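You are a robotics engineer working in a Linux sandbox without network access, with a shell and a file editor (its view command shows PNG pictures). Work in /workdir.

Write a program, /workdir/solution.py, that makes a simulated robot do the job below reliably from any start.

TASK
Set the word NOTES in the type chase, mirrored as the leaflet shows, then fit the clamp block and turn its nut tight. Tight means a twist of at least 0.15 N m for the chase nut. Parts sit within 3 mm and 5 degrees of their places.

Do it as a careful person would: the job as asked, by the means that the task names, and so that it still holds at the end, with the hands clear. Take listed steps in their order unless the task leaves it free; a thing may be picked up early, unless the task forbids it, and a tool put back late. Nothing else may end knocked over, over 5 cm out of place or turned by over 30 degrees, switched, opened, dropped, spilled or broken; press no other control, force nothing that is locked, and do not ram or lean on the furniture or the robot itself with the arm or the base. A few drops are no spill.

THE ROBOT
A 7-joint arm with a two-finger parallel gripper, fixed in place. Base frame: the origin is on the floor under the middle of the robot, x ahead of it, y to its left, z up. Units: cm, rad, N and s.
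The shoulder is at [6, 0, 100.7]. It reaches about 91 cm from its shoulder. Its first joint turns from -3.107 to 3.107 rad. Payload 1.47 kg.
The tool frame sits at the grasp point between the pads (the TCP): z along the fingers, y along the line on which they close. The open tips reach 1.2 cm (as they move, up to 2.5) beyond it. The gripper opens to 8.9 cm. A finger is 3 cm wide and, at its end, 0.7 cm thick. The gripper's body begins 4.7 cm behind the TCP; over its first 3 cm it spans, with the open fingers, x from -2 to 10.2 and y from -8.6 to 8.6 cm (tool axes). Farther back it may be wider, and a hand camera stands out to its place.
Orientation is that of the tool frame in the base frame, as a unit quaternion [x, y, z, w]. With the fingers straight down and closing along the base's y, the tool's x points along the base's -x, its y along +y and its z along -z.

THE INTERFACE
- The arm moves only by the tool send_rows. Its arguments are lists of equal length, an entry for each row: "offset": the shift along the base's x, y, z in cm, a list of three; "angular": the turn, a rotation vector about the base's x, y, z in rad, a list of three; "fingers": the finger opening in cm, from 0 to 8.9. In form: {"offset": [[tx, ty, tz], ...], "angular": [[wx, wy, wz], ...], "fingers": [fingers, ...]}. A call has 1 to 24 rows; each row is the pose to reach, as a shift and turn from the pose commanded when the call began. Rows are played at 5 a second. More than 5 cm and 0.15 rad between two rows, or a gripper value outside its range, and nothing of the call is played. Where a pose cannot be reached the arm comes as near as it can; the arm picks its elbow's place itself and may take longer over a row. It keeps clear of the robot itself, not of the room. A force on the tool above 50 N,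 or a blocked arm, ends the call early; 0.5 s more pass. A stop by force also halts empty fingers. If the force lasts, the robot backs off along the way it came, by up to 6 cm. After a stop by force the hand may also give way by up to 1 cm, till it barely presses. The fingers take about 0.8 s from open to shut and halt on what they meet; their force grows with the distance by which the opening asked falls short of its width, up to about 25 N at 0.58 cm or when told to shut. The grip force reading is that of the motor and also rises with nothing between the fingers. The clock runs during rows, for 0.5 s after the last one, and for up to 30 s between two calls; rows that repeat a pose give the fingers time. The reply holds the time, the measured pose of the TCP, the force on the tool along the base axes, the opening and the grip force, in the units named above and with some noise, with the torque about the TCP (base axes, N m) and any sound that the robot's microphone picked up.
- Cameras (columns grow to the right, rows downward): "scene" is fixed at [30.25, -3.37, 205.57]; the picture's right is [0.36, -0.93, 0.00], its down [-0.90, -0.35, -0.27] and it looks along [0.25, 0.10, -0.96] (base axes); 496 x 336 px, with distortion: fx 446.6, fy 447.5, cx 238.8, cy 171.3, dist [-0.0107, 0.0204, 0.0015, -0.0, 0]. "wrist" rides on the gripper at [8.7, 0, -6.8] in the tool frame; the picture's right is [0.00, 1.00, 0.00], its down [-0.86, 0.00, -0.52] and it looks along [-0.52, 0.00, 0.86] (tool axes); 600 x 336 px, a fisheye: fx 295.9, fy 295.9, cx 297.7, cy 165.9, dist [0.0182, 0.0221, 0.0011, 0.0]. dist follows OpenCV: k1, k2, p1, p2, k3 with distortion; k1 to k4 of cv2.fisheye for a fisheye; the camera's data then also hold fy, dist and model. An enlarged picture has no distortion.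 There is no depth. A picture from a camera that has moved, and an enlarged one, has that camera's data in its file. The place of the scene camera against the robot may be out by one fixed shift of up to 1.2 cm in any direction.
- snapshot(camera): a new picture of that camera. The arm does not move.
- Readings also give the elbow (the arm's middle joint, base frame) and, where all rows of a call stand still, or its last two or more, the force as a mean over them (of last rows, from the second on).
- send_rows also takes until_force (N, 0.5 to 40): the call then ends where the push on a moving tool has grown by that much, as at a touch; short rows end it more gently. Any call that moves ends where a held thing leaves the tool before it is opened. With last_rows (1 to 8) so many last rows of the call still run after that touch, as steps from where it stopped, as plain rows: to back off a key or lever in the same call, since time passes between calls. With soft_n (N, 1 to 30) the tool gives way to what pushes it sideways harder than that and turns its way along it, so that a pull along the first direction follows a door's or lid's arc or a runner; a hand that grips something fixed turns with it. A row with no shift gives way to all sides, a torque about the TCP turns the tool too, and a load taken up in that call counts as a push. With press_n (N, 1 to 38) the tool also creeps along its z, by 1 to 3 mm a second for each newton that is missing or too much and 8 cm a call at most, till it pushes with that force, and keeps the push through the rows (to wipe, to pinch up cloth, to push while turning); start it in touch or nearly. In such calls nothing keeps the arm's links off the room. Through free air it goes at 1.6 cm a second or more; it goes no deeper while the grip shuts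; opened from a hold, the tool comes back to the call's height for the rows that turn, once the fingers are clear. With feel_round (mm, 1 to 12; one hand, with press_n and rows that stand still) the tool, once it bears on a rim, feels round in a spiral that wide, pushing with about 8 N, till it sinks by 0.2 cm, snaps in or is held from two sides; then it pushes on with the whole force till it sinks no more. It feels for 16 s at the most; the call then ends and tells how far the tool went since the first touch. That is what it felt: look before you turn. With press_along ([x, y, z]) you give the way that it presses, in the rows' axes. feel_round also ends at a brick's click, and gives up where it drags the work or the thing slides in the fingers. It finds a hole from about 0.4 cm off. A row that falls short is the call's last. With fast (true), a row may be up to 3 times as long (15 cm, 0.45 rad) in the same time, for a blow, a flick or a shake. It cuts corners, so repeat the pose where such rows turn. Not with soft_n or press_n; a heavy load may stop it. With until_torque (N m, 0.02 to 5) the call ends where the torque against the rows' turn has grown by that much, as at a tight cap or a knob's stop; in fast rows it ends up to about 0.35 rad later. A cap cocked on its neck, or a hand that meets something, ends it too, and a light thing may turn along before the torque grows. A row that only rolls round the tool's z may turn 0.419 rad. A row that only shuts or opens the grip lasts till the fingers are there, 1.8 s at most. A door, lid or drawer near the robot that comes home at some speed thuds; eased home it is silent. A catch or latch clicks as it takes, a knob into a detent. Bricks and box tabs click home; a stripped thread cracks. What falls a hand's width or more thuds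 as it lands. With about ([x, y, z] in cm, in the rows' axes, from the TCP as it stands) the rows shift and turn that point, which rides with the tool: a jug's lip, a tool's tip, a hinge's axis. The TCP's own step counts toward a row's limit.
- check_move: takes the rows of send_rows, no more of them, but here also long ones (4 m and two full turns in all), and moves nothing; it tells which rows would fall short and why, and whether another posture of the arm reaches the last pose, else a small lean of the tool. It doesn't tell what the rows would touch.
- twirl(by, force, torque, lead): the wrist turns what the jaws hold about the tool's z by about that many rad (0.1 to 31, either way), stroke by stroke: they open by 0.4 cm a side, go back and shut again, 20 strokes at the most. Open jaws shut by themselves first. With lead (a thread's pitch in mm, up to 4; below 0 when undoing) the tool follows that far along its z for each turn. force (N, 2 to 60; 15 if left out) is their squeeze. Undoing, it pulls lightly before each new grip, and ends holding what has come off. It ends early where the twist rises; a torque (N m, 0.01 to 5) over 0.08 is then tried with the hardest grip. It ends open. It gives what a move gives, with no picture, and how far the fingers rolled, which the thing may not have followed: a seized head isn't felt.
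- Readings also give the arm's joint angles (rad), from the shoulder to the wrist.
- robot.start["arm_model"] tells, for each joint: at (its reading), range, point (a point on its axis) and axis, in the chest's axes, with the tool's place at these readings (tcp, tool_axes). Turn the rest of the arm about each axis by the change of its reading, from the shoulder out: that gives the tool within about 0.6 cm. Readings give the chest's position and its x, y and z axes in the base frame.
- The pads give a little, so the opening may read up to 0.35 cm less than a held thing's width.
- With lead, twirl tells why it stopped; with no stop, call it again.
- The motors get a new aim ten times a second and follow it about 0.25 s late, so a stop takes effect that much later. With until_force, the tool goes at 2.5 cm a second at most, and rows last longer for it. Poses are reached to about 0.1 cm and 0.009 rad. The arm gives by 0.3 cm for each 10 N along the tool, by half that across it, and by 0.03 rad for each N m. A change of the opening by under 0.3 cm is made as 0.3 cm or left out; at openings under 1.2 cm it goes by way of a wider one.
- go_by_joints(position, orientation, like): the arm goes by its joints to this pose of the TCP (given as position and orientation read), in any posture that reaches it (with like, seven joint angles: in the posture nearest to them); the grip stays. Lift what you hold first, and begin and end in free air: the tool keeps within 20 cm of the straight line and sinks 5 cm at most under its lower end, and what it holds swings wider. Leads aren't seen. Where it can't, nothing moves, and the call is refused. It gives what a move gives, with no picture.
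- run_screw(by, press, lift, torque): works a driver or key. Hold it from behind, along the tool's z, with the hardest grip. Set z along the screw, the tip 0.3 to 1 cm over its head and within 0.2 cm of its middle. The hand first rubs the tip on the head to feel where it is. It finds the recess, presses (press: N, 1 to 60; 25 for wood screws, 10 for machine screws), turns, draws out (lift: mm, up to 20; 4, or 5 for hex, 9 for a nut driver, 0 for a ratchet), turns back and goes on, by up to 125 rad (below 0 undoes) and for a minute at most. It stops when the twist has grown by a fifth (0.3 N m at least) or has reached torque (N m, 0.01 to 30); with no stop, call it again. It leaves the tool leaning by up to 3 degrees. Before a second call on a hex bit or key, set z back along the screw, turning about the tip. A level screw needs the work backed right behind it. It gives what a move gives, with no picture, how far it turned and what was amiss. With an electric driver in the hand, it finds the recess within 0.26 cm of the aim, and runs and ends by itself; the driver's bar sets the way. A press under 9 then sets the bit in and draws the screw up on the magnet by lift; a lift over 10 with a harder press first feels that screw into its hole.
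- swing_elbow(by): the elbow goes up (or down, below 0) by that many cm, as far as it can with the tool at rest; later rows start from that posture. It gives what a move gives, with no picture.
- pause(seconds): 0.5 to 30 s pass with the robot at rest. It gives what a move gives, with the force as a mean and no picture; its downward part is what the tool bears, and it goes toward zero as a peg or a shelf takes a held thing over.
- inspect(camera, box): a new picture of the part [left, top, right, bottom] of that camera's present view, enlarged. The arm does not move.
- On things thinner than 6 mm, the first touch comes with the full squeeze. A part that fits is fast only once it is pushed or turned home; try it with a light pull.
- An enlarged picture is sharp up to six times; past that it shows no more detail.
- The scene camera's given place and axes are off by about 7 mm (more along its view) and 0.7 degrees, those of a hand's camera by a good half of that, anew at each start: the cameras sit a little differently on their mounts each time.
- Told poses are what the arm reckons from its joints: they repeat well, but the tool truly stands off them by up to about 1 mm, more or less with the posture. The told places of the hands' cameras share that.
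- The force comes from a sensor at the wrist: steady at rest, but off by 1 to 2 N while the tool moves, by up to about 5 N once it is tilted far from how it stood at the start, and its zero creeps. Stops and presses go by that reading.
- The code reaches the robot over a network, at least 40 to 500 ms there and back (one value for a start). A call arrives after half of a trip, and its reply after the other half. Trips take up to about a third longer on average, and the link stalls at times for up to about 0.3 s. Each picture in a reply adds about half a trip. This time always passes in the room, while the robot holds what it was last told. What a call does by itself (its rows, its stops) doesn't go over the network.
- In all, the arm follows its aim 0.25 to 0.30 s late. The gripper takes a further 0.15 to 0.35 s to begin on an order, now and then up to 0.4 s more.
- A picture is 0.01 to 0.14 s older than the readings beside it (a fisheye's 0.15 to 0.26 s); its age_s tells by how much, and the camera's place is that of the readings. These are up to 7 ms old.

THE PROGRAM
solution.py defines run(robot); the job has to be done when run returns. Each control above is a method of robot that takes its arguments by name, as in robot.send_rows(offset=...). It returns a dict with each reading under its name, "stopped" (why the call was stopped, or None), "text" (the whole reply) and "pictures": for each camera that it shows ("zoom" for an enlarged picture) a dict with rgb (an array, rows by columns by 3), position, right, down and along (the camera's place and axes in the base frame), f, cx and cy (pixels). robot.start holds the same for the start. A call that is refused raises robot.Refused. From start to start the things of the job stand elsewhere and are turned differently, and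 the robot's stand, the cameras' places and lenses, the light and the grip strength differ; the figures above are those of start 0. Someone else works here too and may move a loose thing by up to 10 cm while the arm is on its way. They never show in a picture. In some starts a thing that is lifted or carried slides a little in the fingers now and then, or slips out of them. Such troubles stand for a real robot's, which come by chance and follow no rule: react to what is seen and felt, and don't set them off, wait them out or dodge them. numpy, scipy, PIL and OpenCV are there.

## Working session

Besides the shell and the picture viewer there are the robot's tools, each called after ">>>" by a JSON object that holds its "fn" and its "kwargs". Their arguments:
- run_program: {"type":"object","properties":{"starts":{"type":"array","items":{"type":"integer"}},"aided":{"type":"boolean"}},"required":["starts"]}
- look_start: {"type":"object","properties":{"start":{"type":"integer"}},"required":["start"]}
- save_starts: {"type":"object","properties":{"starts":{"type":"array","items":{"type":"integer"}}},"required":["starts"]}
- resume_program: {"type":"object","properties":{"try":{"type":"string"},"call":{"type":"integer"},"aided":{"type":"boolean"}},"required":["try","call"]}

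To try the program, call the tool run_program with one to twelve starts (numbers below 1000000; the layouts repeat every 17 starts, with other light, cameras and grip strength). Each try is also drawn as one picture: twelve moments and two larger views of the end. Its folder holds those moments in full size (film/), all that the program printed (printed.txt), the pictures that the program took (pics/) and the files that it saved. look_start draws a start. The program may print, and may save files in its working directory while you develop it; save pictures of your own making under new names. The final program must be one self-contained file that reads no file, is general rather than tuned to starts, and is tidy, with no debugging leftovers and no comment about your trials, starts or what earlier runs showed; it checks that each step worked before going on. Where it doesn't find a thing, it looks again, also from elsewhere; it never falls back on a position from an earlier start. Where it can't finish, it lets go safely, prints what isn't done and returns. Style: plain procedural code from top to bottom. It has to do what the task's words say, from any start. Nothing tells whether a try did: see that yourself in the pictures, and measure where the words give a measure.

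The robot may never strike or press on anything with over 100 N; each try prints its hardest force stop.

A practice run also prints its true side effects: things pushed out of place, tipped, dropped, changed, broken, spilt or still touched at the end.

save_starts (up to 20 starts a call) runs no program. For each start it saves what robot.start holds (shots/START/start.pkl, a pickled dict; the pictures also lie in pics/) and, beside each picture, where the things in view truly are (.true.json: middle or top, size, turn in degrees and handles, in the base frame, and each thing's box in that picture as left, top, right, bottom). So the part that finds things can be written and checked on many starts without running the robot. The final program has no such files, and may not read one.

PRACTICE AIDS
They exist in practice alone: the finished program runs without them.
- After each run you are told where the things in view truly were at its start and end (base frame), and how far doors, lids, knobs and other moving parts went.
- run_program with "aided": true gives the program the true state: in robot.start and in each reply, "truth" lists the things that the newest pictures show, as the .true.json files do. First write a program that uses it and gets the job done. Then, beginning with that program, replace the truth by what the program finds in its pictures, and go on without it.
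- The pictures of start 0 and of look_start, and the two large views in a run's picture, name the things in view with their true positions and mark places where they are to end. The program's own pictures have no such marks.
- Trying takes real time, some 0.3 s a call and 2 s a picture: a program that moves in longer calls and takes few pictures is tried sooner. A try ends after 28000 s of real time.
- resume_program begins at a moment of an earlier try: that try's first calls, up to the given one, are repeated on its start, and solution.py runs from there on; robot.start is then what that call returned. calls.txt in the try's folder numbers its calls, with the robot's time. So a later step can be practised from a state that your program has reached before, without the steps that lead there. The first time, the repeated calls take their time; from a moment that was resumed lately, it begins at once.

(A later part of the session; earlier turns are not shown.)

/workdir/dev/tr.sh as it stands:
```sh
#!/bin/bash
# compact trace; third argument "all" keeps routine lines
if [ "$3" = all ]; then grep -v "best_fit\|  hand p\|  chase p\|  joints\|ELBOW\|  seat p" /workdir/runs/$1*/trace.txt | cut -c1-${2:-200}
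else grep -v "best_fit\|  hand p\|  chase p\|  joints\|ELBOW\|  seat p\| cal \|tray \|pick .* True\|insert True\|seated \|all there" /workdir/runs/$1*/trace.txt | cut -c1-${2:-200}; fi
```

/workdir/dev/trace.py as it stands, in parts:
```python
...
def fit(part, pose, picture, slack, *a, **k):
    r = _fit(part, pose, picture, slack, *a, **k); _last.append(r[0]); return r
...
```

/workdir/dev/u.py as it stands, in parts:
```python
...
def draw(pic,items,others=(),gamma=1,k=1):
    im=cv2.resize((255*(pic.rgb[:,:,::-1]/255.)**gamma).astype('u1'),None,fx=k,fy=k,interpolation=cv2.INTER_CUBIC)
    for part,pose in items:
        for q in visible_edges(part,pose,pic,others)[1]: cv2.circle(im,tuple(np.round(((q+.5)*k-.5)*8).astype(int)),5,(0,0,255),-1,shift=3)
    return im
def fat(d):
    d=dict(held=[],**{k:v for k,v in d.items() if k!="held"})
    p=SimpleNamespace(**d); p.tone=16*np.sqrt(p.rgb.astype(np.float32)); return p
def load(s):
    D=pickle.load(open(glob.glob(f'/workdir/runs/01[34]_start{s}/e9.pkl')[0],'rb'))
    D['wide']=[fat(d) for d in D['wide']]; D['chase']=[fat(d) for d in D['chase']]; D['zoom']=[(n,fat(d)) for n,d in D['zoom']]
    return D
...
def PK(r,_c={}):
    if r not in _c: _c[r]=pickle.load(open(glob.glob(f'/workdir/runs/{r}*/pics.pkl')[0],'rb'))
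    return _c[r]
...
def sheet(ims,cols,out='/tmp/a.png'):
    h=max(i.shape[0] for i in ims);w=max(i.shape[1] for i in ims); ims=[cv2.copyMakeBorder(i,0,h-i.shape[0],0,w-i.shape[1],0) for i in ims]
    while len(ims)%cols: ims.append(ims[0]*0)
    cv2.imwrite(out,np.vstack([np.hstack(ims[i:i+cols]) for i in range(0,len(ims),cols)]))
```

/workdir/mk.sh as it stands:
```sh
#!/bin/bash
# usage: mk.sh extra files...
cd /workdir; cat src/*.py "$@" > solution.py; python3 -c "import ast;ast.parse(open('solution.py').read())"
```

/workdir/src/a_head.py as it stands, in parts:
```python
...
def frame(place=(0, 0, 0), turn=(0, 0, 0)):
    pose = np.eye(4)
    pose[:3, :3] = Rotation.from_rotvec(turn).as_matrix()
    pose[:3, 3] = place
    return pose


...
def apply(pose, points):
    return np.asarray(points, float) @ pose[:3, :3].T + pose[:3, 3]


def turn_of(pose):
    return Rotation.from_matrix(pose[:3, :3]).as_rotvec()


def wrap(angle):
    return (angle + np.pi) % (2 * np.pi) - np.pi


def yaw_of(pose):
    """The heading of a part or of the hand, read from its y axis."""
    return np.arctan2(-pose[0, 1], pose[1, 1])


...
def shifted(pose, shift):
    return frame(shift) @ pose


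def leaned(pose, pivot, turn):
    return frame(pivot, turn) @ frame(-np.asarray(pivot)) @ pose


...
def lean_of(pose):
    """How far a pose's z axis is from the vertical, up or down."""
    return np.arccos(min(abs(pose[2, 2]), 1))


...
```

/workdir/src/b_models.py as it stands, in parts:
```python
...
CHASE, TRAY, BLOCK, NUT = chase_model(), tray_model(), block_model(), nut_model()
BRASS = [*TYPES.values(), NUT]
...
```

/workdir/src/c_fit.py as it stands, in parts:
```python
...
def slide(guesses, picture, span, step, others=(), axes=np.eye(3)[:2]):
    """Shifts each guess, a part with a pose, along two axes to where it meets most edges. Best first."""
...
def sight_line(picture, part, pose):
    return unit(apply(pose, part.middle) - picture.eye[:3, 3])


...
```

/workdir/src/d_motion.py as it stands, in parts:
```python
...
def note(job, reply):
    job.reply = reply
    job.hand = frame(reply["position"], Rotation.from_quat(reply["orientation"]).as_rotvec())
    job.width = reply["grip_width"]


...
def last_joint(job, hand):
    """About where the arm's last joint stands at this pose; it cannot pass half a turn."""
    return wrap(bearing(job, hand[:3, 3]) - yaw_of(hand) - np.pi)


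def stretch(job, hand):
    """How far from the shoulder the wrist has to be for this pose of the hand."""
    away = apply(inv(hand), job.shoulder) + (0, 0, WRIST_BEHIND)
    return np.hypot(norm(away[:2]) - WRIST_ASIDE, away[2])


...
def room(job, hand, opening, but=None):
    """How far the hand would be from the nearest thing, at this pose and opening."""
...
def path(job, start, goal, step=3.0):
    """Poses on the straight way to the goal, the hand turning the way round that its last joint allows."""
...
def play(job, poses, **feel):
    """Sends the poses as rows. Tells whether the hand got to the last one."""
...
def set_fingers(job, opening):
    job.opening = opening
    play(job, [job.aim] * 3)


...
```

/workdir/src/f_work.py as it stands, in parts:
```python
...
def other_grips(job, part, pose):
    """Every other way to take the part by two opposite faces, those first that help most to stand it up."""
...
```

>>> {"fn": "run_program", "kwargs": {"starts": [25,28,29]}}

```text
start 25: the program ran to its end; ended at 971 s after 620 calls; force stops 0; side effects: none; picture: runs/020_start25/film.png
truly, at the start (base frame, cm): letter s type middle [76.1, 12.4, 75.7], turned -96.0 degrees; letter e type middle [70.8, 25.5, 75.7], turned -96.0 degrees; letter t type middle [77.1, 22.4, 75.7], turned -96.0 degrees; letter o type middle [69.8, 15.6, 75.7], turned -96.0 degrees; letter n type middle [69.3, 10.6, 75.7], turned -96.0 degrees; clamp block middle [72.2, -30.9, 75.5], turned -46.0 degrees; chase nut middle [54.2, -14.4, 74.7], turned -84.0 degrees
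truly, at the end (base frame, cm): letter s type middle [70.8, -0.1, 77.6], turned -91.0 degrees; letter e type middle [70.8, -1.5, 77.6], turned -91.0 degrees; letter t type middle [70.7, -2.9, 77.6], turned -91.0 degrees; letter o type middle [70.7, -4.6, 77.6], turned -91.0 degrees; letter n type middle [70.7, -6.4, 77.6], turned -91.0 degrees; clamp block middle [70.7, -10.4, 76.5], turned -91.0 degrees; chase nut middle [70.7, -12.0, 76.5], turned -103.0 degrees; type chase middle [70.7, -7.0, 75.8], turned -91.0 degrees; leaflet middle [96.5, -3.7, 87.3], turned -93.0 degrees; letter h type middle [76.6, 17.4, 75.7], turned -96.0 degrees; type tray middle [73.3, 17.7, 74.5], turned -96.0 degrees; letter m type middle [70.3, 20.5, 75.7], turned -96.0 degrees
The clamp block is not where it was seen.
NOTES is set and clamped; the nut took 0.15 N m.

start 28: the program ran to its end; ended at 743 s after 399 calls; force stops 0; side effects: none; picture: runs/020_start28/film.png
truly, at the start (base frame, cm): letter s type middle [35.9, 55.1, 75.7], turned -53.0 degrees; letter e type middle [23.1, 61.1, 75.7], turned -53.0 degrees; letter t type middle [29.9, 63.1, 75.7], turned -53.0 degrees; letter o type middle [29.1, 53.1, 75.7], turned -53.0 degrees; letter n type middle [32.1, 49.1, 75.7], turned -53.0 degrees; clamp block middle [58.4, 21.8, 75.5], turned -146.0 degrees; chase nut middle [79.4, 38.8, 74.7], turned -118.0 degrees; letter m type middle [26.1, 57.1, 75.7], turned -53.0 degrees; type tray middle [30.3, 57.1, 74.5], turned -53.0 degrees; letter h type middle [32.9, 59.1, 75.7], turned -53.0 degrees
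truly, at the end (base frame, cm): letter s type middle [46.6, 46.4, 77.6], turned -45.0 degrees; letter e type middle [47.5, 45.5, 77.6], turned -45.0 degrees; letter t type middle [48.6, 44.5, 77.6], turned -45.0 degrees; letter o type middle [49.8, 43.3, 77.6], turned -45.0 degrees; letter n type middle [51.1, 42.0, 77.6], turned -45.0 degrees; clamp block middle [53.9, 39.2, 76.5], turned -45.0 degrees; chase nut middle [79.4, 38.8, 74.7], turned -118.0 degrees; type chase middle [51.5, 41.6, 75.8], turned -45.0 degrees; leaflet middle [64.8, 61.5, 87.3], turned -48.0 degrees; letter h type middle [32.9, 59.1, 75.7], turned -53.0 degrees; type tray middle [30.3, 57.1, 74.5], turned -53.0 degrees; letter m type middle [26.1, 57.1, 75.7], turned -53.0 degrees
The clamp block did not go in; it is taken anew.
The clamp block did not go in; it is taken anew.
The clamp block has slipped out of the fingers.
Stopped: there is no room to take the nut
Not done: the nut is not in its place; the nut is not tight

start 29: the program ran to its end; ended at 669 s after 377 calls; force stops 0; side effects: none; picture: runs/020_start29/film.png
truly, at the start (base frame, cm): letter s type middle [51.4, 23.6, 75.7], turned -95.0 degrees; letter e type middle [45.9, 36.6, 75.7], turned -95.0 degrees; letter t type middle [52.3, 33.6, 75.7], turned -95.0 degrees; letter o type middle [45.1, 26.7, 75.7], turned -95.0 degrees; letter n type middle [44.6, 21.7, 75.7], turned -95.0 degrees; clamp block middle [51.3, 4.7, 75.5], turned -56.0 degrees; chase nut middle [62.4, -17.5, 74.7], turned 110.0 degrees; letter m type middle [45.5, 31.6, 75.7], turned -95.0 degrees; letter h type middle [51.9, 28.6, 75.7], turned -95.0 degrees; type tray middle [48.6, 28.9, 74.5], turned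 -95.0 degrees; type chase middle [60.8, 3.0, 75.8], turned -90.0 degrees
truly, at the end (base frame, cm): letter s type middle [60.8, 9.8, 77.6], turned -90.0 degrees; letter e type middle [60.8, 8.5, 77.6], turned -91.0 degrees; letter t type middle [60.8, 7.0, 77.6], turned -91.0 degrees; letter o type middle [60.7, 5.3, 77.6], turned -91.0 degrees; letter n type middle [60.8, 3.6, 77.6], turned -90.0 degrees; clamp block middle [60.7, -0.5, 76.5], turned -91.0 degrees; chase nut middle [60.7, -2.0, 76.5], turned 95.0 degrees; type chase middle [60.8, 3.0, 75.8], turned -90.0 degrees; leaflet middle [81.4, 8.9, 87.3], turned -74.0 degrees; type tray middle [48.6, 28.9, 74.5], turned -95.0 degrees
The type S is not where it was seen.
NOTES is set and clamped; the nut took 0.18 N m.
```

```bash
cd /workdir; for s in 25 28 29; do echo == $s; dev/tr.sh 020_start$s 230 | head -44; done
```

```text
== 25
 132.6   GRIP type T lean 0.25 roll 0.00 2.6500000000000004
 138.9   GRIP type T lean 0.25 roll 0.00 2.6500000000000004
 147.0 CANNOT SEAT 0.25 0.0
 160.9 PUT DOWN [60.9  39.21 80.03] lean 0.25 [0.335, 0.949, 0.346, 1.162, -0.037, 1.079, -1.639]
 215.4   SLID p34 [0.66 0.98 0.98 0.98 0.98] [-0.26  0.01 -0.03] [0.3 0.4 0.1] 1.89
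 259.2   SLID p38 [0.62 0.99 0.99 0.99 0.99] [-0.22 -0.01 -0.04] [-0.1  0.5  0.4] 1.92
 294.6   GRIP clamp block lean 0.01 roll 0.00 2.99
 304.2 pick clamp block False 4.04
 354.3   JOINTS FAILED [-0.417, 0.216, 0.295, 1.922, -0.075, 1.012, -1.653]
 393.8   RETRY rise 0.25
 398.0   RETRY rise 0.15
 402.1   RETRY rise 0.19
 406.3   RETRY rise 0.26
 664.6 twist 0.155 turns 6.11 -0.02/2.96 0.05/2.31 0.04/2.31 0.10/2.31 0.09/2.31 0.12/2.31 0.12/2.31 0.14/2.31 0.12/2.37 0.16/2.37 0.11/2.41
 698.8 twist 0.120 turns 6.13 -0.02/3.00 0.10/2.41 0.10/2.44 0.10/2.44 0.09/2.48
 792.6 twist 0.143 turns 6.23 -0.02/3.00 0.08/2.48 0.03/2.48 0.02/2.48 0.02/2.48 -0.00/2.48 -0.02/2.48 -0.04/2.48 -0.06/2.48 -0.06/2.44 -0.11/2.44 -0.12/2.41 -0.07/2.41 -0.11/2.37 -0.03/2.31 0.06/2.31 0.11/2.31 0.13/2.37 0.12/2.37
 821.5 twist 0.118 turns 6.25 -0.02/3.00 0.10/2.41 0.09/2.41 0.09/2.44
 916.0 twist 0.112 turns 6.35 -0.02/2.96 0.08/2.44 0.05/2.48 0.06/2.48 0.03/2.48 0.03/2.48 0.00/2.48 0.02/2.48 -0.03/2.48 -0.04/2.48 -0.06/2.48 -0.07/2.44 -0.08/2.44 -0.08/2.41 -0.11/2.41 -0.12/2.37 -0.04/2.31 0.07/2.31 0.12/2.31
 945.5 twist 0.153 turns 6.37 -0.02/2.96 0.13/2.37 0.13/2.37 0.13/2.41
real 1075 s
== 28
 168.2   SLID p30 [0.88 0.98 0.98 0.98 0.98] [-0.14  0.02  0.21] [ 0.3 -0.1  0.2] 1.88
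 341.4   SLID p50 [0.75 0.85 0.85 0.79 0.79] [-0.3   0.02  0.3 ] [ 0.3  0.6 -0. ] 1.88
 351.9   RETRY rise 0.30
 356.4   RETRY rise 0.31
 360.4   RETRY rise 0.31
 364.9   RETRY rise 0.32
 369.4   RETRY rise 0.35
 373.8   RETRY rise 0.35
 378.5   RETRY rise 0.36
 383.1   RETRY rise 0.38
 387.6   RETRY rise 0.37
 392.1   RETRY rise 0.36
 393.8 insert False [ 0.11 -0.15  4.61]
 405.0 PUT DOWN [58.97 18.07 80.39] lean 0.02 [0.056, 0.531, 0.311, 1.84, -0.236, 0.815, -1.431]
 430.9   SLID p56 [0.77 0.89 0.89 0.65 0.78] [-0.33  0.03  0.28] [1.  0.5 0.1] 1.92
 474.0 insert False [ 0.26 -0.1   4.62]
 485.1 PUT DOWN [58.96 18.09 80.32] lean 0.01 [0.185, 0.511, 0.162, 1.852, -0.117, 0.791, -1.513]
 509.2 SLIP stopped in row 8: the held thing left the tool; the commanded pose is now the measured one 0.0 dict_values([[array([54.57, 33.33, 80.88])]])
 536.2   ANYWAY [62, 63, 64] clamp block [54.57 33.33 80.88] 0.62 mid [54.23 29.06 74.7 ] up [-0.    1.    0.03] z [-0.75 -0.66  0.03]
 536.2   ANYWAY [62, 63, 64] clamp block [54.57 33.33 80.88] 0.19 mid [56.59 38.72 72.57] up [ 0.73  0.12 -0.67] z [ 0.52 -0.53 -0.67]
 578.6   SLID p66 [0.57 0.55 0.56 0.55 0.47] [0. 0. 0.] [ 0. -0.  0.] 3.0
 591.1 PUT DOWN [58.53 19.29 79.75] lean 0.00 [0.278, 0.513, 0.082, 1.862, -0.056, 0.766, 0.04]
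 591.1   GRIP clamp block lean 1.12 roll 0.00 2.7
 600.3   GRIP clamp block lean 1.12 roll -0.00 2.7
 608.6 CANNOT SEAT 0.41 0.0
 621.5 PUT DOWN [57.88 20.87 79.99] lean 0.41 [0.7, 0.572, -0.213, 1.796, -0.377, 0.888, -1.154]
 635.7   SLID p70 [0.7 0.9 0.9 0.9 0.9] [ 0.26 -0.01  0.18] [-0.  -1.1 -0.2] 1.88
 648.4   RETRY rise 0.13
 660.0   JOINTS FAILED [1.208, 0.241, -0.536, 1.922, 0.145, 1.018, 1.391]
real 765 s
== 29
  83.7 pick type S False 3.97
 172.7   SLID p43 [0.62 0.95 0.95 0.95 0.93] [ 0.08  0.   -0.25] [-0.  -1.4 -0.1] 1.89
 307.4   JOINTS FAILED [0.218, 0.211, -0.209, 1.927, 0.054, 1.005, 1.599]
 643.1 twist 0.178 turns 6.06 0.00/2.97 0.06/2.32 0.11/2.32 0.07/2.32 0.09/2.32 0.07/2.32 0.13/2.32 0.15/2.32 0.15/2.35 0.16/2.35 0.19/2.40
real 710 s
```

```bash
cd /workdir; awk '($2>590 && $2<630)' runs/020_start25/calls.txt | tr '\n' ';'; echo; cat shots/8/*wrist.true.json 2>/dev/null | head -c 600; ls shots/8 shots/8/*; python3 - <<'E'
import json,glob
f=glob.glob('/workdir/shots/8/**/*scene*.true.json',recursive=True)+glob.glob('/workdir/shots/8/*.true.json')
d=json.load(open(f[0])); print([t for t in (d if isinstance(d,list) else d['things']) if 'nut' in str(t)])
E
```

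```text
316 591.3 s send_rows;317 593.9 s send_rows;318 595.5 s send_rows;319 598.2 s send_rows;320 599.8 s send_rows;321 602.4 s send_rows;322 604.3 s send_rows;323 606.5 s send_rows;324 608.1 s send_rows;325 610.8 s send_rows;326 612.4 s send_rows;327 614.8 s send_rows;328 616.2 s send_rows;329 618.9 s send_rows;330 620.0 s pause;331 621.0 s pause;332 622.1 s pause;333 623.8 s send_rows;334 624.8 s send_rows;335 625.9 s pause;336 627.0 s pause;337 628.1 s pause;338 629.1 s send_rows;
shots/8/start.pkl

shots/8:
pics
start.pkl

shots/8/pics:
000_scene.json
000_scene.png
000_scene.true.json
000_wrist.json
000_wrist.png
000_wrist.true.json
[{'name': 'chase nut', 'centre': [54.2, -14.4, 74.7], 'size': [2.5, 2.5, 1.5], 'yaw': -84.0, 'tilt': 0, 'foot_top_z': [74.0, 75.5]}]
```

```bash
cd /workdir; cat > dev/x3.py <<'E'

def run(robot):
    np.set_printoptions(precision=2, suppress=True, linewidth=200)
    job = SimpleNamespace(robot=robot, opening=3, held=None, places={}, seated={}, shoulder=np.array([6, 0, 100.7]), table=74, leaflet=None)
    note(job, robot.pause(seconds=.5)); job.aim = job.hand; top = job.aim; z = job.reply['moment'][2]
    def nut():
        t = {q['name']: q for q in robot.snapshot(camera='wrist')['truth']}
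        return t['chase nut']['yaw'], t.get('type chase', {}).get('yaw')
    roll = lambda: wrap(yaw_of(top) - yaw_of(job.hand))
    at = lambda r: top @ frame(turn=(0, 0, r))
    def sh(s): print(s, 'roll %.0f' % np.degrees(roll()), 'M %.2f' % (job.reply['moment'][2] - z), 'w', job.width, job.reply['grasp_force'], job.reply['wrist_force'], 'nut', nut(), (job.reply['stopped'] or '')[:50])
    def go(r, step, **k):
        a = roll(); return play(job, [at(x) for x in np.linspace(a, r, int(abs(r - a) / step) + 2)[1:]], **k)
    def reset():
        set_fingers(job, 3); go(0.2, .2); set_fingers(job, 0); go(-.25, .1); sh(' loosened'); go(0, .1); sh(' zero')
    sh('start'); set_fingers(job, 0); sh('shut')
    for r in np.arange(.07, .45, .07): go(r, .04); sh('step')
    for step, tq in ((.03, .2), (.1, .2), (.2, .2), (.1, .3)):
        reset(); go(.8, step, until_torque=tq); sh('cont %s %s' % (step, tq)); note(job, robot.pause(seconds=.5)); sh('  later')
    reset()
    note(job, robot.twirl(by=.7, torque=.25, lead=1, force=60)); job.aim = job.hand; sh('twirl'); print(job.reply['text'].split('chest axes')[-1][60:])
E
./mk.sh dev/x3.py
```

```text
(no output)
```

>>> {"fn": "resume_program", "kwargs": {"try": "020_start25", "call": 329, "aided": true}}

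```text
start 25: the program ran to its end; ended at 694 s after 69 calls; force stops 0; side effects: none; picture: runs/021_start25/film.png
truly, at the start (base frame, cm): letter s type middle [76.1, 12.4, 75.7], turned -96.0 degrees; letter e type middle [70.8, 25.5, 75.7], turned -96.0 degrees; letter t type middle [77.1, 22.4, 75.7], turned -96.0 degrees; letter o type middle [69.8, 15.6, 75.7], turned -96.0 degrees; letter n type middle [69.3, 10.6, 75.7], turned -96.0 degrees; clamp block middle [72.2, -30.9, 75.5], turned -46.0 degrees; chase nut middle [54.2, -14.4, 74.7], turned -84.0 degrees
truly, at the end (base frame, cm): letter s type middle [70.8, -0.1, 77.6], turned -91.0 degrees; letter e type middle [70.8, -1.5, 77.6], turned -91.0 degrees; letter t type middle [70.7, -2.9, 77.6], turned -91.0 degrees; letter o type middle [70.7, -4.6, 77.6], turned -91.0 degrees; letter n type middle [70.8, -6.4, 77.6], turned -91.0 degrees; clamp block middle [70.7, -10.4, 76.5], turned -91.0 degrees; chase nut middle [70.7, -12.0, 76.5], turned -136.0 degrees; type chase middle [70.8, -7.0, 75.8], turned -90.0 degrees; leaflet middle [96.5, -3.7, 87.3], turned -93.0 degrees; letter h type middle [76.6, 17.4, 75.7], turned -96.0 degrees; type tray middle [73.3, 17.7, 74.5], turned -96.0 degrees; letter m type middle [70.3, 20.5, 75.7], turned -96.0 degrees
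start roll 0 M 0.00 w 2.96 0.1 [0.0, 0.4, -0.7] nut (-94.0, -91.0) 
shut roll 0 M -0.01 w 2.31 20.9 [-2.4, 0.0, 0.0] nut (-94.0, -91.0) 
step roll 4 M 0.01 w 2.31 21.1 [-1.6, -1.5, -0.4] nut (-98.0, -91.0) 
step roll 8 M 0.02 w 2.31 21.2 [-1.8, -1.6, -0.5] nut (-102.0, -91.0) 
step roll 12 M 0.02 w 2.31 20.5 [-2.0, -2.2, -0.4] nut (-106.0, -91.0) 
step roll 16 M 0.02 w 2.31 20.8 [-1.5, -1.5, -0.3] nut (-110.0, -91.0) 
step roll 20 M 0.03 w 2.31 21.2 [-1.4, -1.7, -0.3] nut (-114.0, -91.0) 
step roll 24 M 0.08 w 2.31 21.5 [-0.9, -1.3, -0.3] nut (-118.0, -91.0) 
 loosened roll -14 M -0.01 w 2.44 21.3 [-4.0, 1.1, 0.1] nut (-92.0, -90.0) 
 zero roll 0 M 0.01 w 2.31 21.0 [1.1, -2.0, -0.5] nut (-95.0, -90.0) 
cont 0.03 0.2 roll 33 M -0.16 w 2.31 20.5 [-0.1, -0.9, -0.4] nut (-127.0, -90.0) stopped in row 21: the torque grew by the amount a
  later roll 33 M -0.08 w 2.31 20.9 [-1.4, 0.0, 0.7] nut (-126.0, -90.0) 
 loosened roll -14 M -0.11 w 2.31 20.9 [-2.0, -0.8, -0.5] nut (-124.0, -90.0) 
 zero roll -1 M 0.29 w 2.37 21.0 [-2.5, -1.9, -0.6] nut (-135.0, -90.0) 
cont 0.1 0.2 roll 45 M 0.25 w 2.37 20.8 [-2.1, 1.4, -0.4] nut (-136.0, -90.0) 
  later roll 45 M 0.16 w 2.37 20.9 [-2.8, 2.1, 0.0] nut (-136.0, -90.0) 
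 loosened roll -14 M -0.13 w 2.37 19.9 [-3.2, 0.9, 0.1] nut (-127.0, -90.0) 
 zero roll -1 M 0.27 w 2.37 21.9 [-2.0, -1.5, -0.5] nut (-135.0, -90.0) 
cont 0.2 0.2 roll 45 M 0.28 w 2.37 20.8 [-2.7, 1.4, 0.0] nut (-135.0, -90.0) 
  later roll 45 M 0.17 w 2.37 20.9 [-3.0, 2.6, -0.1] nut (-135.0, -90.0) 
 loosened roll -14 M -0.17 w 2.31 20.1 [-2.0, -1.1, -0.5] nut (-126.0, -90.0) 
 zero roll -1 M 0.28 w 2.37 21.1 [-2.2, -1.8, -0.5] nut (-135.0, -90.0) 
cont 0.1 0.3 roll 45 M 0.28 w 2.37 20.8 [-2.7, 0.9, -0.1] nut (-136.0, -90.0) 
  later roll 45 M 0.12 w 2.37 21.1 [-1.5, 1.5, -0.4] nut (-136.0, -90.0) 
 loosened roll -14 M -0.19 w 2.44 20.7 [-1.1, -0.6, -0.6] nut (-135.0, -90.0) 
 zero roll -1 M 0.25 w 2.37 21.6 [-0.2, -2.6, -0.4] nut (-135.0, -90.0) 
twirl roll 39 M -0.01 w 3.56 0.1 [0.2, 0.4, -0.4] nut (-136.0, -90.0) 
s rolled: 0.698
strokes: 1
```

```bash
cd /workdir; grep -v "joints\|ELBOW" runs/020_start28/trace.txt | awk '($1>318 && $1<352) || ($1>410 && $1<440)|| ($1>621 && $1<665)' | cut -c1-150; cat > /tmp/c.py <<'E'
exec(open('/workdir/dev/u.py').read())
P=PK('020_start28')
ims=[]
for i in (49,50,51,56):
    p=fat(P[i]); 
    it=[(BLOCK,q) for n,q in P[i]['heldname']+P[i]['things'] if n=='clamp block']+[(CHASE,q) for n,q in P[i]['things'] if n=='chase']
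    im=draw(p,it,gamma=.5); ims.append(cv2.resize(im,None,fx=520/im.shape[0],fy=520/im.shape[0],interpolation=cv2.INTER_AREA))
sheet(ims,2)
E
python3 /tmp/c.py
```

```text
 327.4   seat p47 type S [0.87] [ 0.05 -0.03  0.01] [ 0.   0.  -0.3]
 327.4   seat p47 type E [0.85] [ 0.05 -0.05  0.  ] [-0.   0.  -0.6]
 327.4   seat p47 type T [0.85] [0.07 0.01 0.  ] [ 0.   0.  -0.4]
 327.4   seat p47 type O [0.74] [ 0.02 -0.03  0.  ] [-0.   0.  -0.3]
 327.4   seat p47 type N [0.86] [ 0.02 -0.07 -0.  ] [ 0.   0.  -0.1]
 327.4 all there []
 333.2   best_fit p49 clamp block 0.90 [58.28 21.61 73.78] [  -0.    -0.  -145.9]
 341.4 pick clamp block True 1.88
 341.4   SLID p50 [0.75 0.85 0.85 0.79 0.79] [-0.3   0.02  0.3 ] [ 0.3  0.6 -0. ] 1.88
 345.9   hand p51 [0.88 0.87 0.87 0.48 0.8 ] [-0.02  0.    0.  ] [ 0.1 -0.  -0.1] 1.88
 345.9   chase p51 [0.84 0.86] [ 0.09 -0.02  0.  ] [0.  0.  0.1]
 351.9   RETRY rise 0.30
 412.9   best_fit p52 chase 0.80 [51.66 41.58 73.93] [  0.    0.  -45.2]
 412.9   best_fit p53 chase 0.76 [51.52 41.5  73.95] [  0.   0. -45.]
 412.9 chase [51.59 41.54 73.94] [ -0.   -0.  -45.1] cal [ 0.33 -0.14 -0.94] [0.4 0.2 0.3]
 418.8   best_fit p54 clamp block 0.87 [59.41 16.75 73.87] [ -0.   -0.  -70.4]
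 427.0 pick clamp block True 1.92
 427.0   hand p55 [0.77 0.84 0.84 0.8  0.74] [ 0.07 -0.    0.  ] [-0.9 -0.   0.3] 1.92
 430.9   SLID p56 [0.77 0.89 0.89 0.65 0.78] [-0.33  0.03  0.28] [1.  0.5 0.1] 1.92
 430.9   chase p56 [0.84 0.85] [ 0.08 -0.01  0.  ] [0.  0.  0.1]
 621.5 PUT DOWN [57.88 20.87 79.99] lean 0.41 [0.7, 0.572, -0.213, 1.796, -0.377, 0.888, -1.154]
 627.5   best_fit p69 clamp block 0.91 [60.5  20.06 73.93] [-0.  -0.  19.9]
 635.7 pick clamp block True 1.88
 635.7   SLID p70 [0.7 0.9 0.9 0.9 0.9] [ 0.26 -0.01  0.18] [-0.  -1.1 -0.2] 1.88
 639.7   hand p71 [0.91 0.94 0.94 0.94 0.91] [0.02 0.01 0.  ] [ 0.3  0.  -0. ] 1.88
 639.7   chase p71 [0.82 0.87] [-0.23 -0.01 -0.  ] [0.  0.  0.1]
 648.4   RETRY rise 0.13
 654.1 insert True [0.05 0.05 0.23]
 657.4   chase p72 [0.73 0.73] [-0.04  0.    0.  ] [-0.  -0.  -0.1]
 657.4   seat p72 clamp block [0.92] [-0.03  0.01  0.  ] [ 0.  -0.   0.2]
 657.4 seated clamp block [-0.03  0.01  0.  ] [ 0.  -0.   0.2]
 660.0   JOINTS FAILED [1.208, 0.241, -0.536, 1.922, 0.145, 1.018, 1.391]
```

View /tmp/a.png

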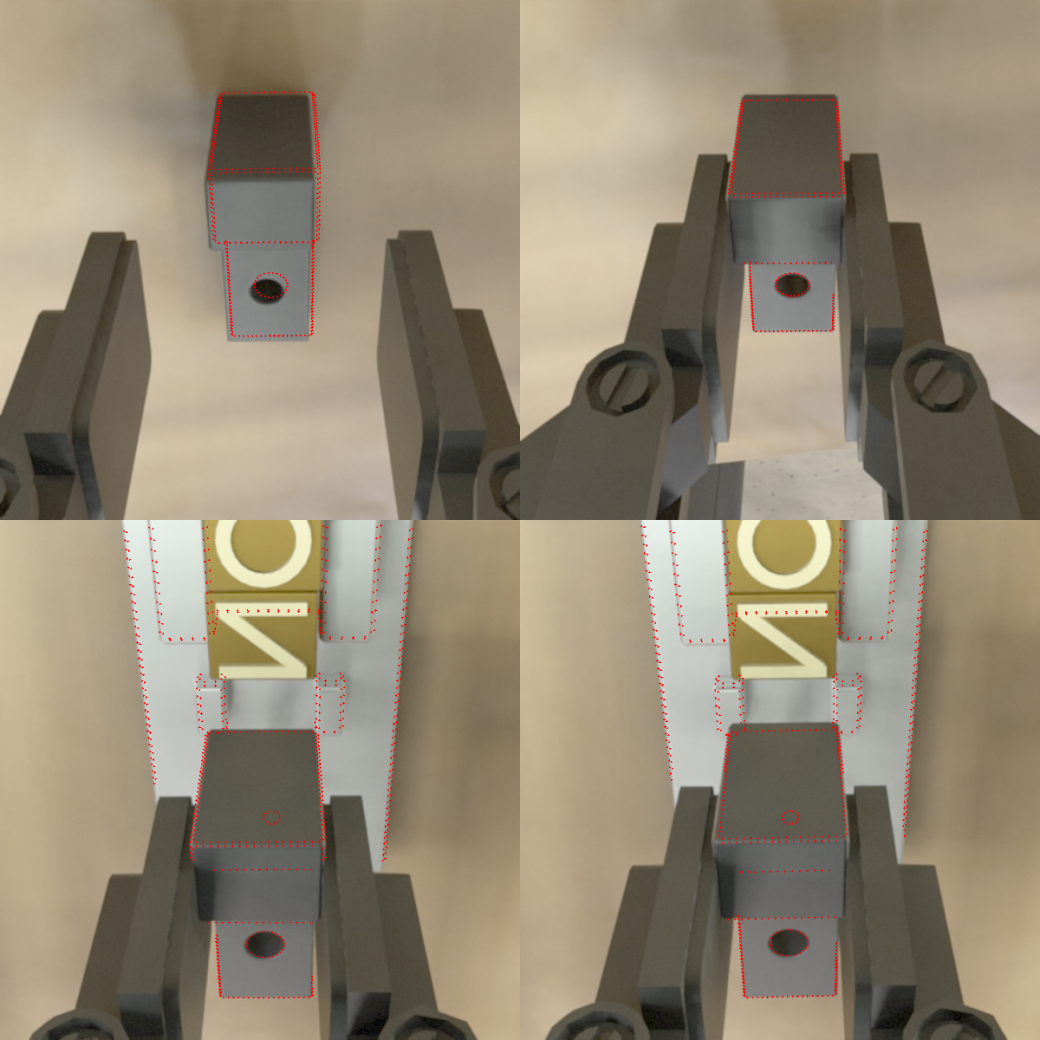

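```bash
cd /workdir; cat > /tmp/c.py <<'E'
exec(open('/workdir/dev/u.py').read())
import os
rows=[]
for r in sorted(glob.glob('/workdir/runs/0[12][670]_start*')):
    if not os.path.exists(r+'/pics.pkl') or '016' in r: continue
    P=pickle.load(open(r+'/pics.pkl','rb'))
    prev=None
    for i,d in enumerate(P):
        h=[q for n,q in d.get('heldname',[]) if n=='clamp block']
        if h and prev is None and abs(h[0][2,2])>.98:
            p=fat(d); e=h[0]; out=[]
            ray=sight_line(p,BLOCK,e)
            for dep in (-.6,-.3,0,.3,.6):
                g=[(BLOCK,leaned(shifted(e,dep*ray),apply(e,BLOCK.middle),t*p.hand[:3,1])) for t in np.arange(-.08,.081,.01)]
                perp=np.cross(ray,p.hand[:3,1])
                s=slide(g,p,.5,.03,axes=np.array([perp,.1*p.hand[:3,1]]))[0][1]
                sh,q=fit(BLOCK,s,p,(.02,.05,.02,.01,.02,.01)); o=inv(e)@q
                out.append('%.2f(%.1f)'%(sh,np.degrees(turn_of(o)[1])))
            print(r[-11:],i,'cam x %.0f'%apply(inv(e),p.eye[:3,3])[0],*out,'perp %.2f'%((apply(q,BLOCK.middle)-apply(e,BLOCK.middle))@perp))
        prev=h[0] if h else None
E
python3 /tmp/c.py
```

```text
017_start17 68 cam x -10 0.67(1.8) 0.84(0.8) 0.87(0.3) 0.71(-0.2) 0.54(-0.7) perp 0.03
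017_start28 45 cam x -11 0.79(0.8) 0.83(0.3) 0.77(-0.2) 0.67(-0.2) 0.56(-0.7) perp 0.08
017_start28 53 cam x -11 0.75(0.9) 0.83(0.4) 0.79(-0.1) 0.74(-0.1) 0.59(-0.6) perp 0.16
/017_start4 39 cam x -10 0.67(2.1) 0.76(0.9) 0.84(0.2) 0.72(-0.2) 0.55(-0.5) perp 0.05
/017_start8 56 cam x -10 0.75(1.8) 0.89(0.8) 0.87(0.3) 0.79(-0.1) 0.61(-0.4) perp 0.10
020_start25 49 cam x -11 0.80(1.6) 0.88(0.6) 0.90(0.4) 0.77(-0.0) 0.64(-0.4) perp 0.09
020_start28 50 cam x -11 0.79(0.9) 0.84(0.5) 0.69(-1.8) 0.68(-0.5) 0.61(-0.5) perp 0.10
020_start28 55 cam x -11 0.74(0.8) 0.84(0.3) 0.79(-0.1) 0.70(-0.3) 0.61(-0.6) perp 0.13
020_start28 60 cam x -11 0.75(0.7) 0.83(0.2) 0.79(-0.2) 0.70(-0.3) 0.62(-0.7) perp 0.15
020_start28 70 cam x 8 0.74(2.9) 0.90(-1.6) 0.75(-5.0) 0.69(-2.3) 0.51(-1.1) perp 0.03
020_start29 67 cam x -10 0.74(2.1) 0.85(1.0) 0.82(0.5) 0.72(0.1) 0.66(-0.3) perp 0.09
```

```bash
cd /workdir; grep -v "joints\|ELBOW" runs/020_start25/trace.txt | awk '($1>360 && $1<420)' | cut -c1-150;  grep -v "joints\|ELBOW\|stops so" runs/017_start17/trace.txt | grep -A14 "pick nut" | cut -c1-150; grep -h "insert True" runs/017*/trace.txt runs/020*/trace.txt | wc -l; cat > /tmp/c.py <<'E'
exec(open('/workdir/dev/u.py').read())
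P=PK('020_start28'); d=P[-1]
NAMES={p.name:p for p in [*BRASS,BLOCK,CHASE,TRAY]}
job=SimpleNamespace(places={NAMES[n]:q for n,q in d['things']},seated={},table=d['table'],leaflet=d['leaflet'][0],leaflet_half=d['leaflet'][1],shoulder=np.array([6,0,100.7]),out_of_reach=[])
print(job.leaflet[:3,3],np.degrees(yaw_of(job.leaflet)),job.leaflet_half,job.places[NUT][:3,3],apply(inv(job.leaflet),job.places[NUT][:3,3]))
g=other_grips(job,NUT,job.places[NUT]); print(len(g))
import collections
c=collections.Counter()
for h,w in g[::7]:
    c[(round(lean_of(h),2),stretch(job,h)<64.3,abs(last_joint(job,h))<2.85,round(room(job,h,w+1.1)*2)/2)]+=1
print(sorted(c.items()))
E
python3 /tmp/c.py
```

```text
 361.4   best_fit p53 nut 1.00 [ 54.28 -14.65  74.21] [-0.  0.  0.]
 374.1   best_fit p54 nut 1.00 [ 54.19 -14.42  74.02] [ 0.  -0.   2.3]
 382.0 pick nut True 2.48
 382.0   hand p55 [1. 1. 1. 1. 1.] [-0. -0. -0.] [ 0.1  0.  -0.2] 2.48
 385.1   hand p56 [1. 1. 1. 1. 1.] [-0.  0. -0.] [ 0.1  0.  -0.1] 2.48
 385.1   chase p56 [0.93 0.93] [0.   0.01 0.  ] [ 0. -0. -0.]
 393.8   RETRY rise 0.25
 398.0   RETRY rise 0.15
 402.1   RETRY rise 0.19
 406.3   RETRY rise 0.26
 409.7 insert True [-0.05 -0.01  0.06]
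 413.0   chase p57 [0.87 0.86] [ 0.   -0.04  0.  ] [ 0.  -0.  -0.1]
 413.0   seat p57 nut [0.99] [ 0.   -0.01  0.01] [-0.  0. -0.]
 413.0 seated nut [ 0.   -0.01  0.01] [-0.  0. -0.]
 460.8 pick nut True 2.48
 460.8   hand p72 [1. 1. 1. 1.] [ 0.05 -0.   -0.  ] [-0.2  0.   0.2] 2.48
 463.9   hand p73 [1. 1. 1. 1.] [-0. -0. -0.] [-0.1  0.   0.1] 2.48
 463.9   chase p73 [0.77 0.77] [-0.    0.05 -0.  ] [ 0.  0. -0.]
 473.1   RETRY rise 0.11
 477.4   RETRY rise 0.13
 481.8   RETRY rise 0.13
 486.2   RETRY rise 0.13
 489.3 insert True [ 0.05 -0.14  0.06]
 493.1   chase p74 [0.73 0.73] [ 0.04 -0.09  0.  ] [ 0.  -0.  -0.4]
 493.1   best_fit p74 nut 0.98 [65.72 -6.94 76.28] [  0.   -0.  -90.4]
 493.1 seated nut [-0.01 -0.01  0.  ] [-0.  0.  0.]
1150.3 twist 0.1975 0.02/3.00 0.18/2.35 0.17/2.35 0.19/2.39 0.14/2.39 0.15/2.39 0.18/2.44 0.14/2.44 0.14/2.44 0.11/2.48 0.12/2.48 0.08/2.48 0.10/2.48 
1157.0   best_fit p75 chase 0.79 [65.78 -2.01 73.96] [  0.   -0.  -90.9]
1157.0   best_fit p76 chase 0.75 [65.8  -1.98 73.97] [  0.   -0.  -90.7]
52
[57.807 55.265 73.924] 41.57612987414924 21.280142 [79.357 38.707 73.894] [  5.133 -26.687  -0.03 ]
417
[((np.float64(0.5), np.False_, np.False_, -2.0), 3), ((np.float64(0.5), np.False_, np.True_, -3.5), 4), ((np.float64(0.5), np.False_, np.True_, -3.0), 3), ((np.float64(0.5), np.False_, np.True_, -2.0), 7), ((np.float64(0.5), np.False_, np.True_, -1.5), 6), ((np.float64(0.5), np.True_, np.True_, -2.5), 1), ((np.float64(0.5), np.True_, np.True_, -1.0), 1), ((np.float64(0.8), np.False_, np.True_, -5.5), 1), ((np.float64(0.8), np.False_, np.True_, -5.0), 4), ((np.float64(0.8), np.True_, np.True_, -4.0), 2), ((np.float64(0.8), np.True_, np.True_, -3.5), 2), ((np.float64(0.8), np.True_, np.True_, -2.5), 1), ((np.float64(0.8), np.True_, np.True_, -2.0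), 1), ((np.float64(0.8), np.True_, np.True_, -1.0), 5), ((np.float64(1.12), np.False_, np.True_, -6.0), 3), ((np.float64(1.12), np.False_, np.True_, -5.5), 3), ((np.float64(1.12), np.True_, np.True_, -4.0), 1), ((np.float64(1.12), np.True_, np.True_, -3.5), 1), ((np.float64(1.12), np.True_, np.True_, -2.0), 2), ((np.float64(1.12), np.True_, np.True_, -1.0), 6), ((np.float64(1.12), np.True_, np.True_, 0.0), 2), ((np.float64(1.12), np.True_, np.True_, 0.5), 1)]
```

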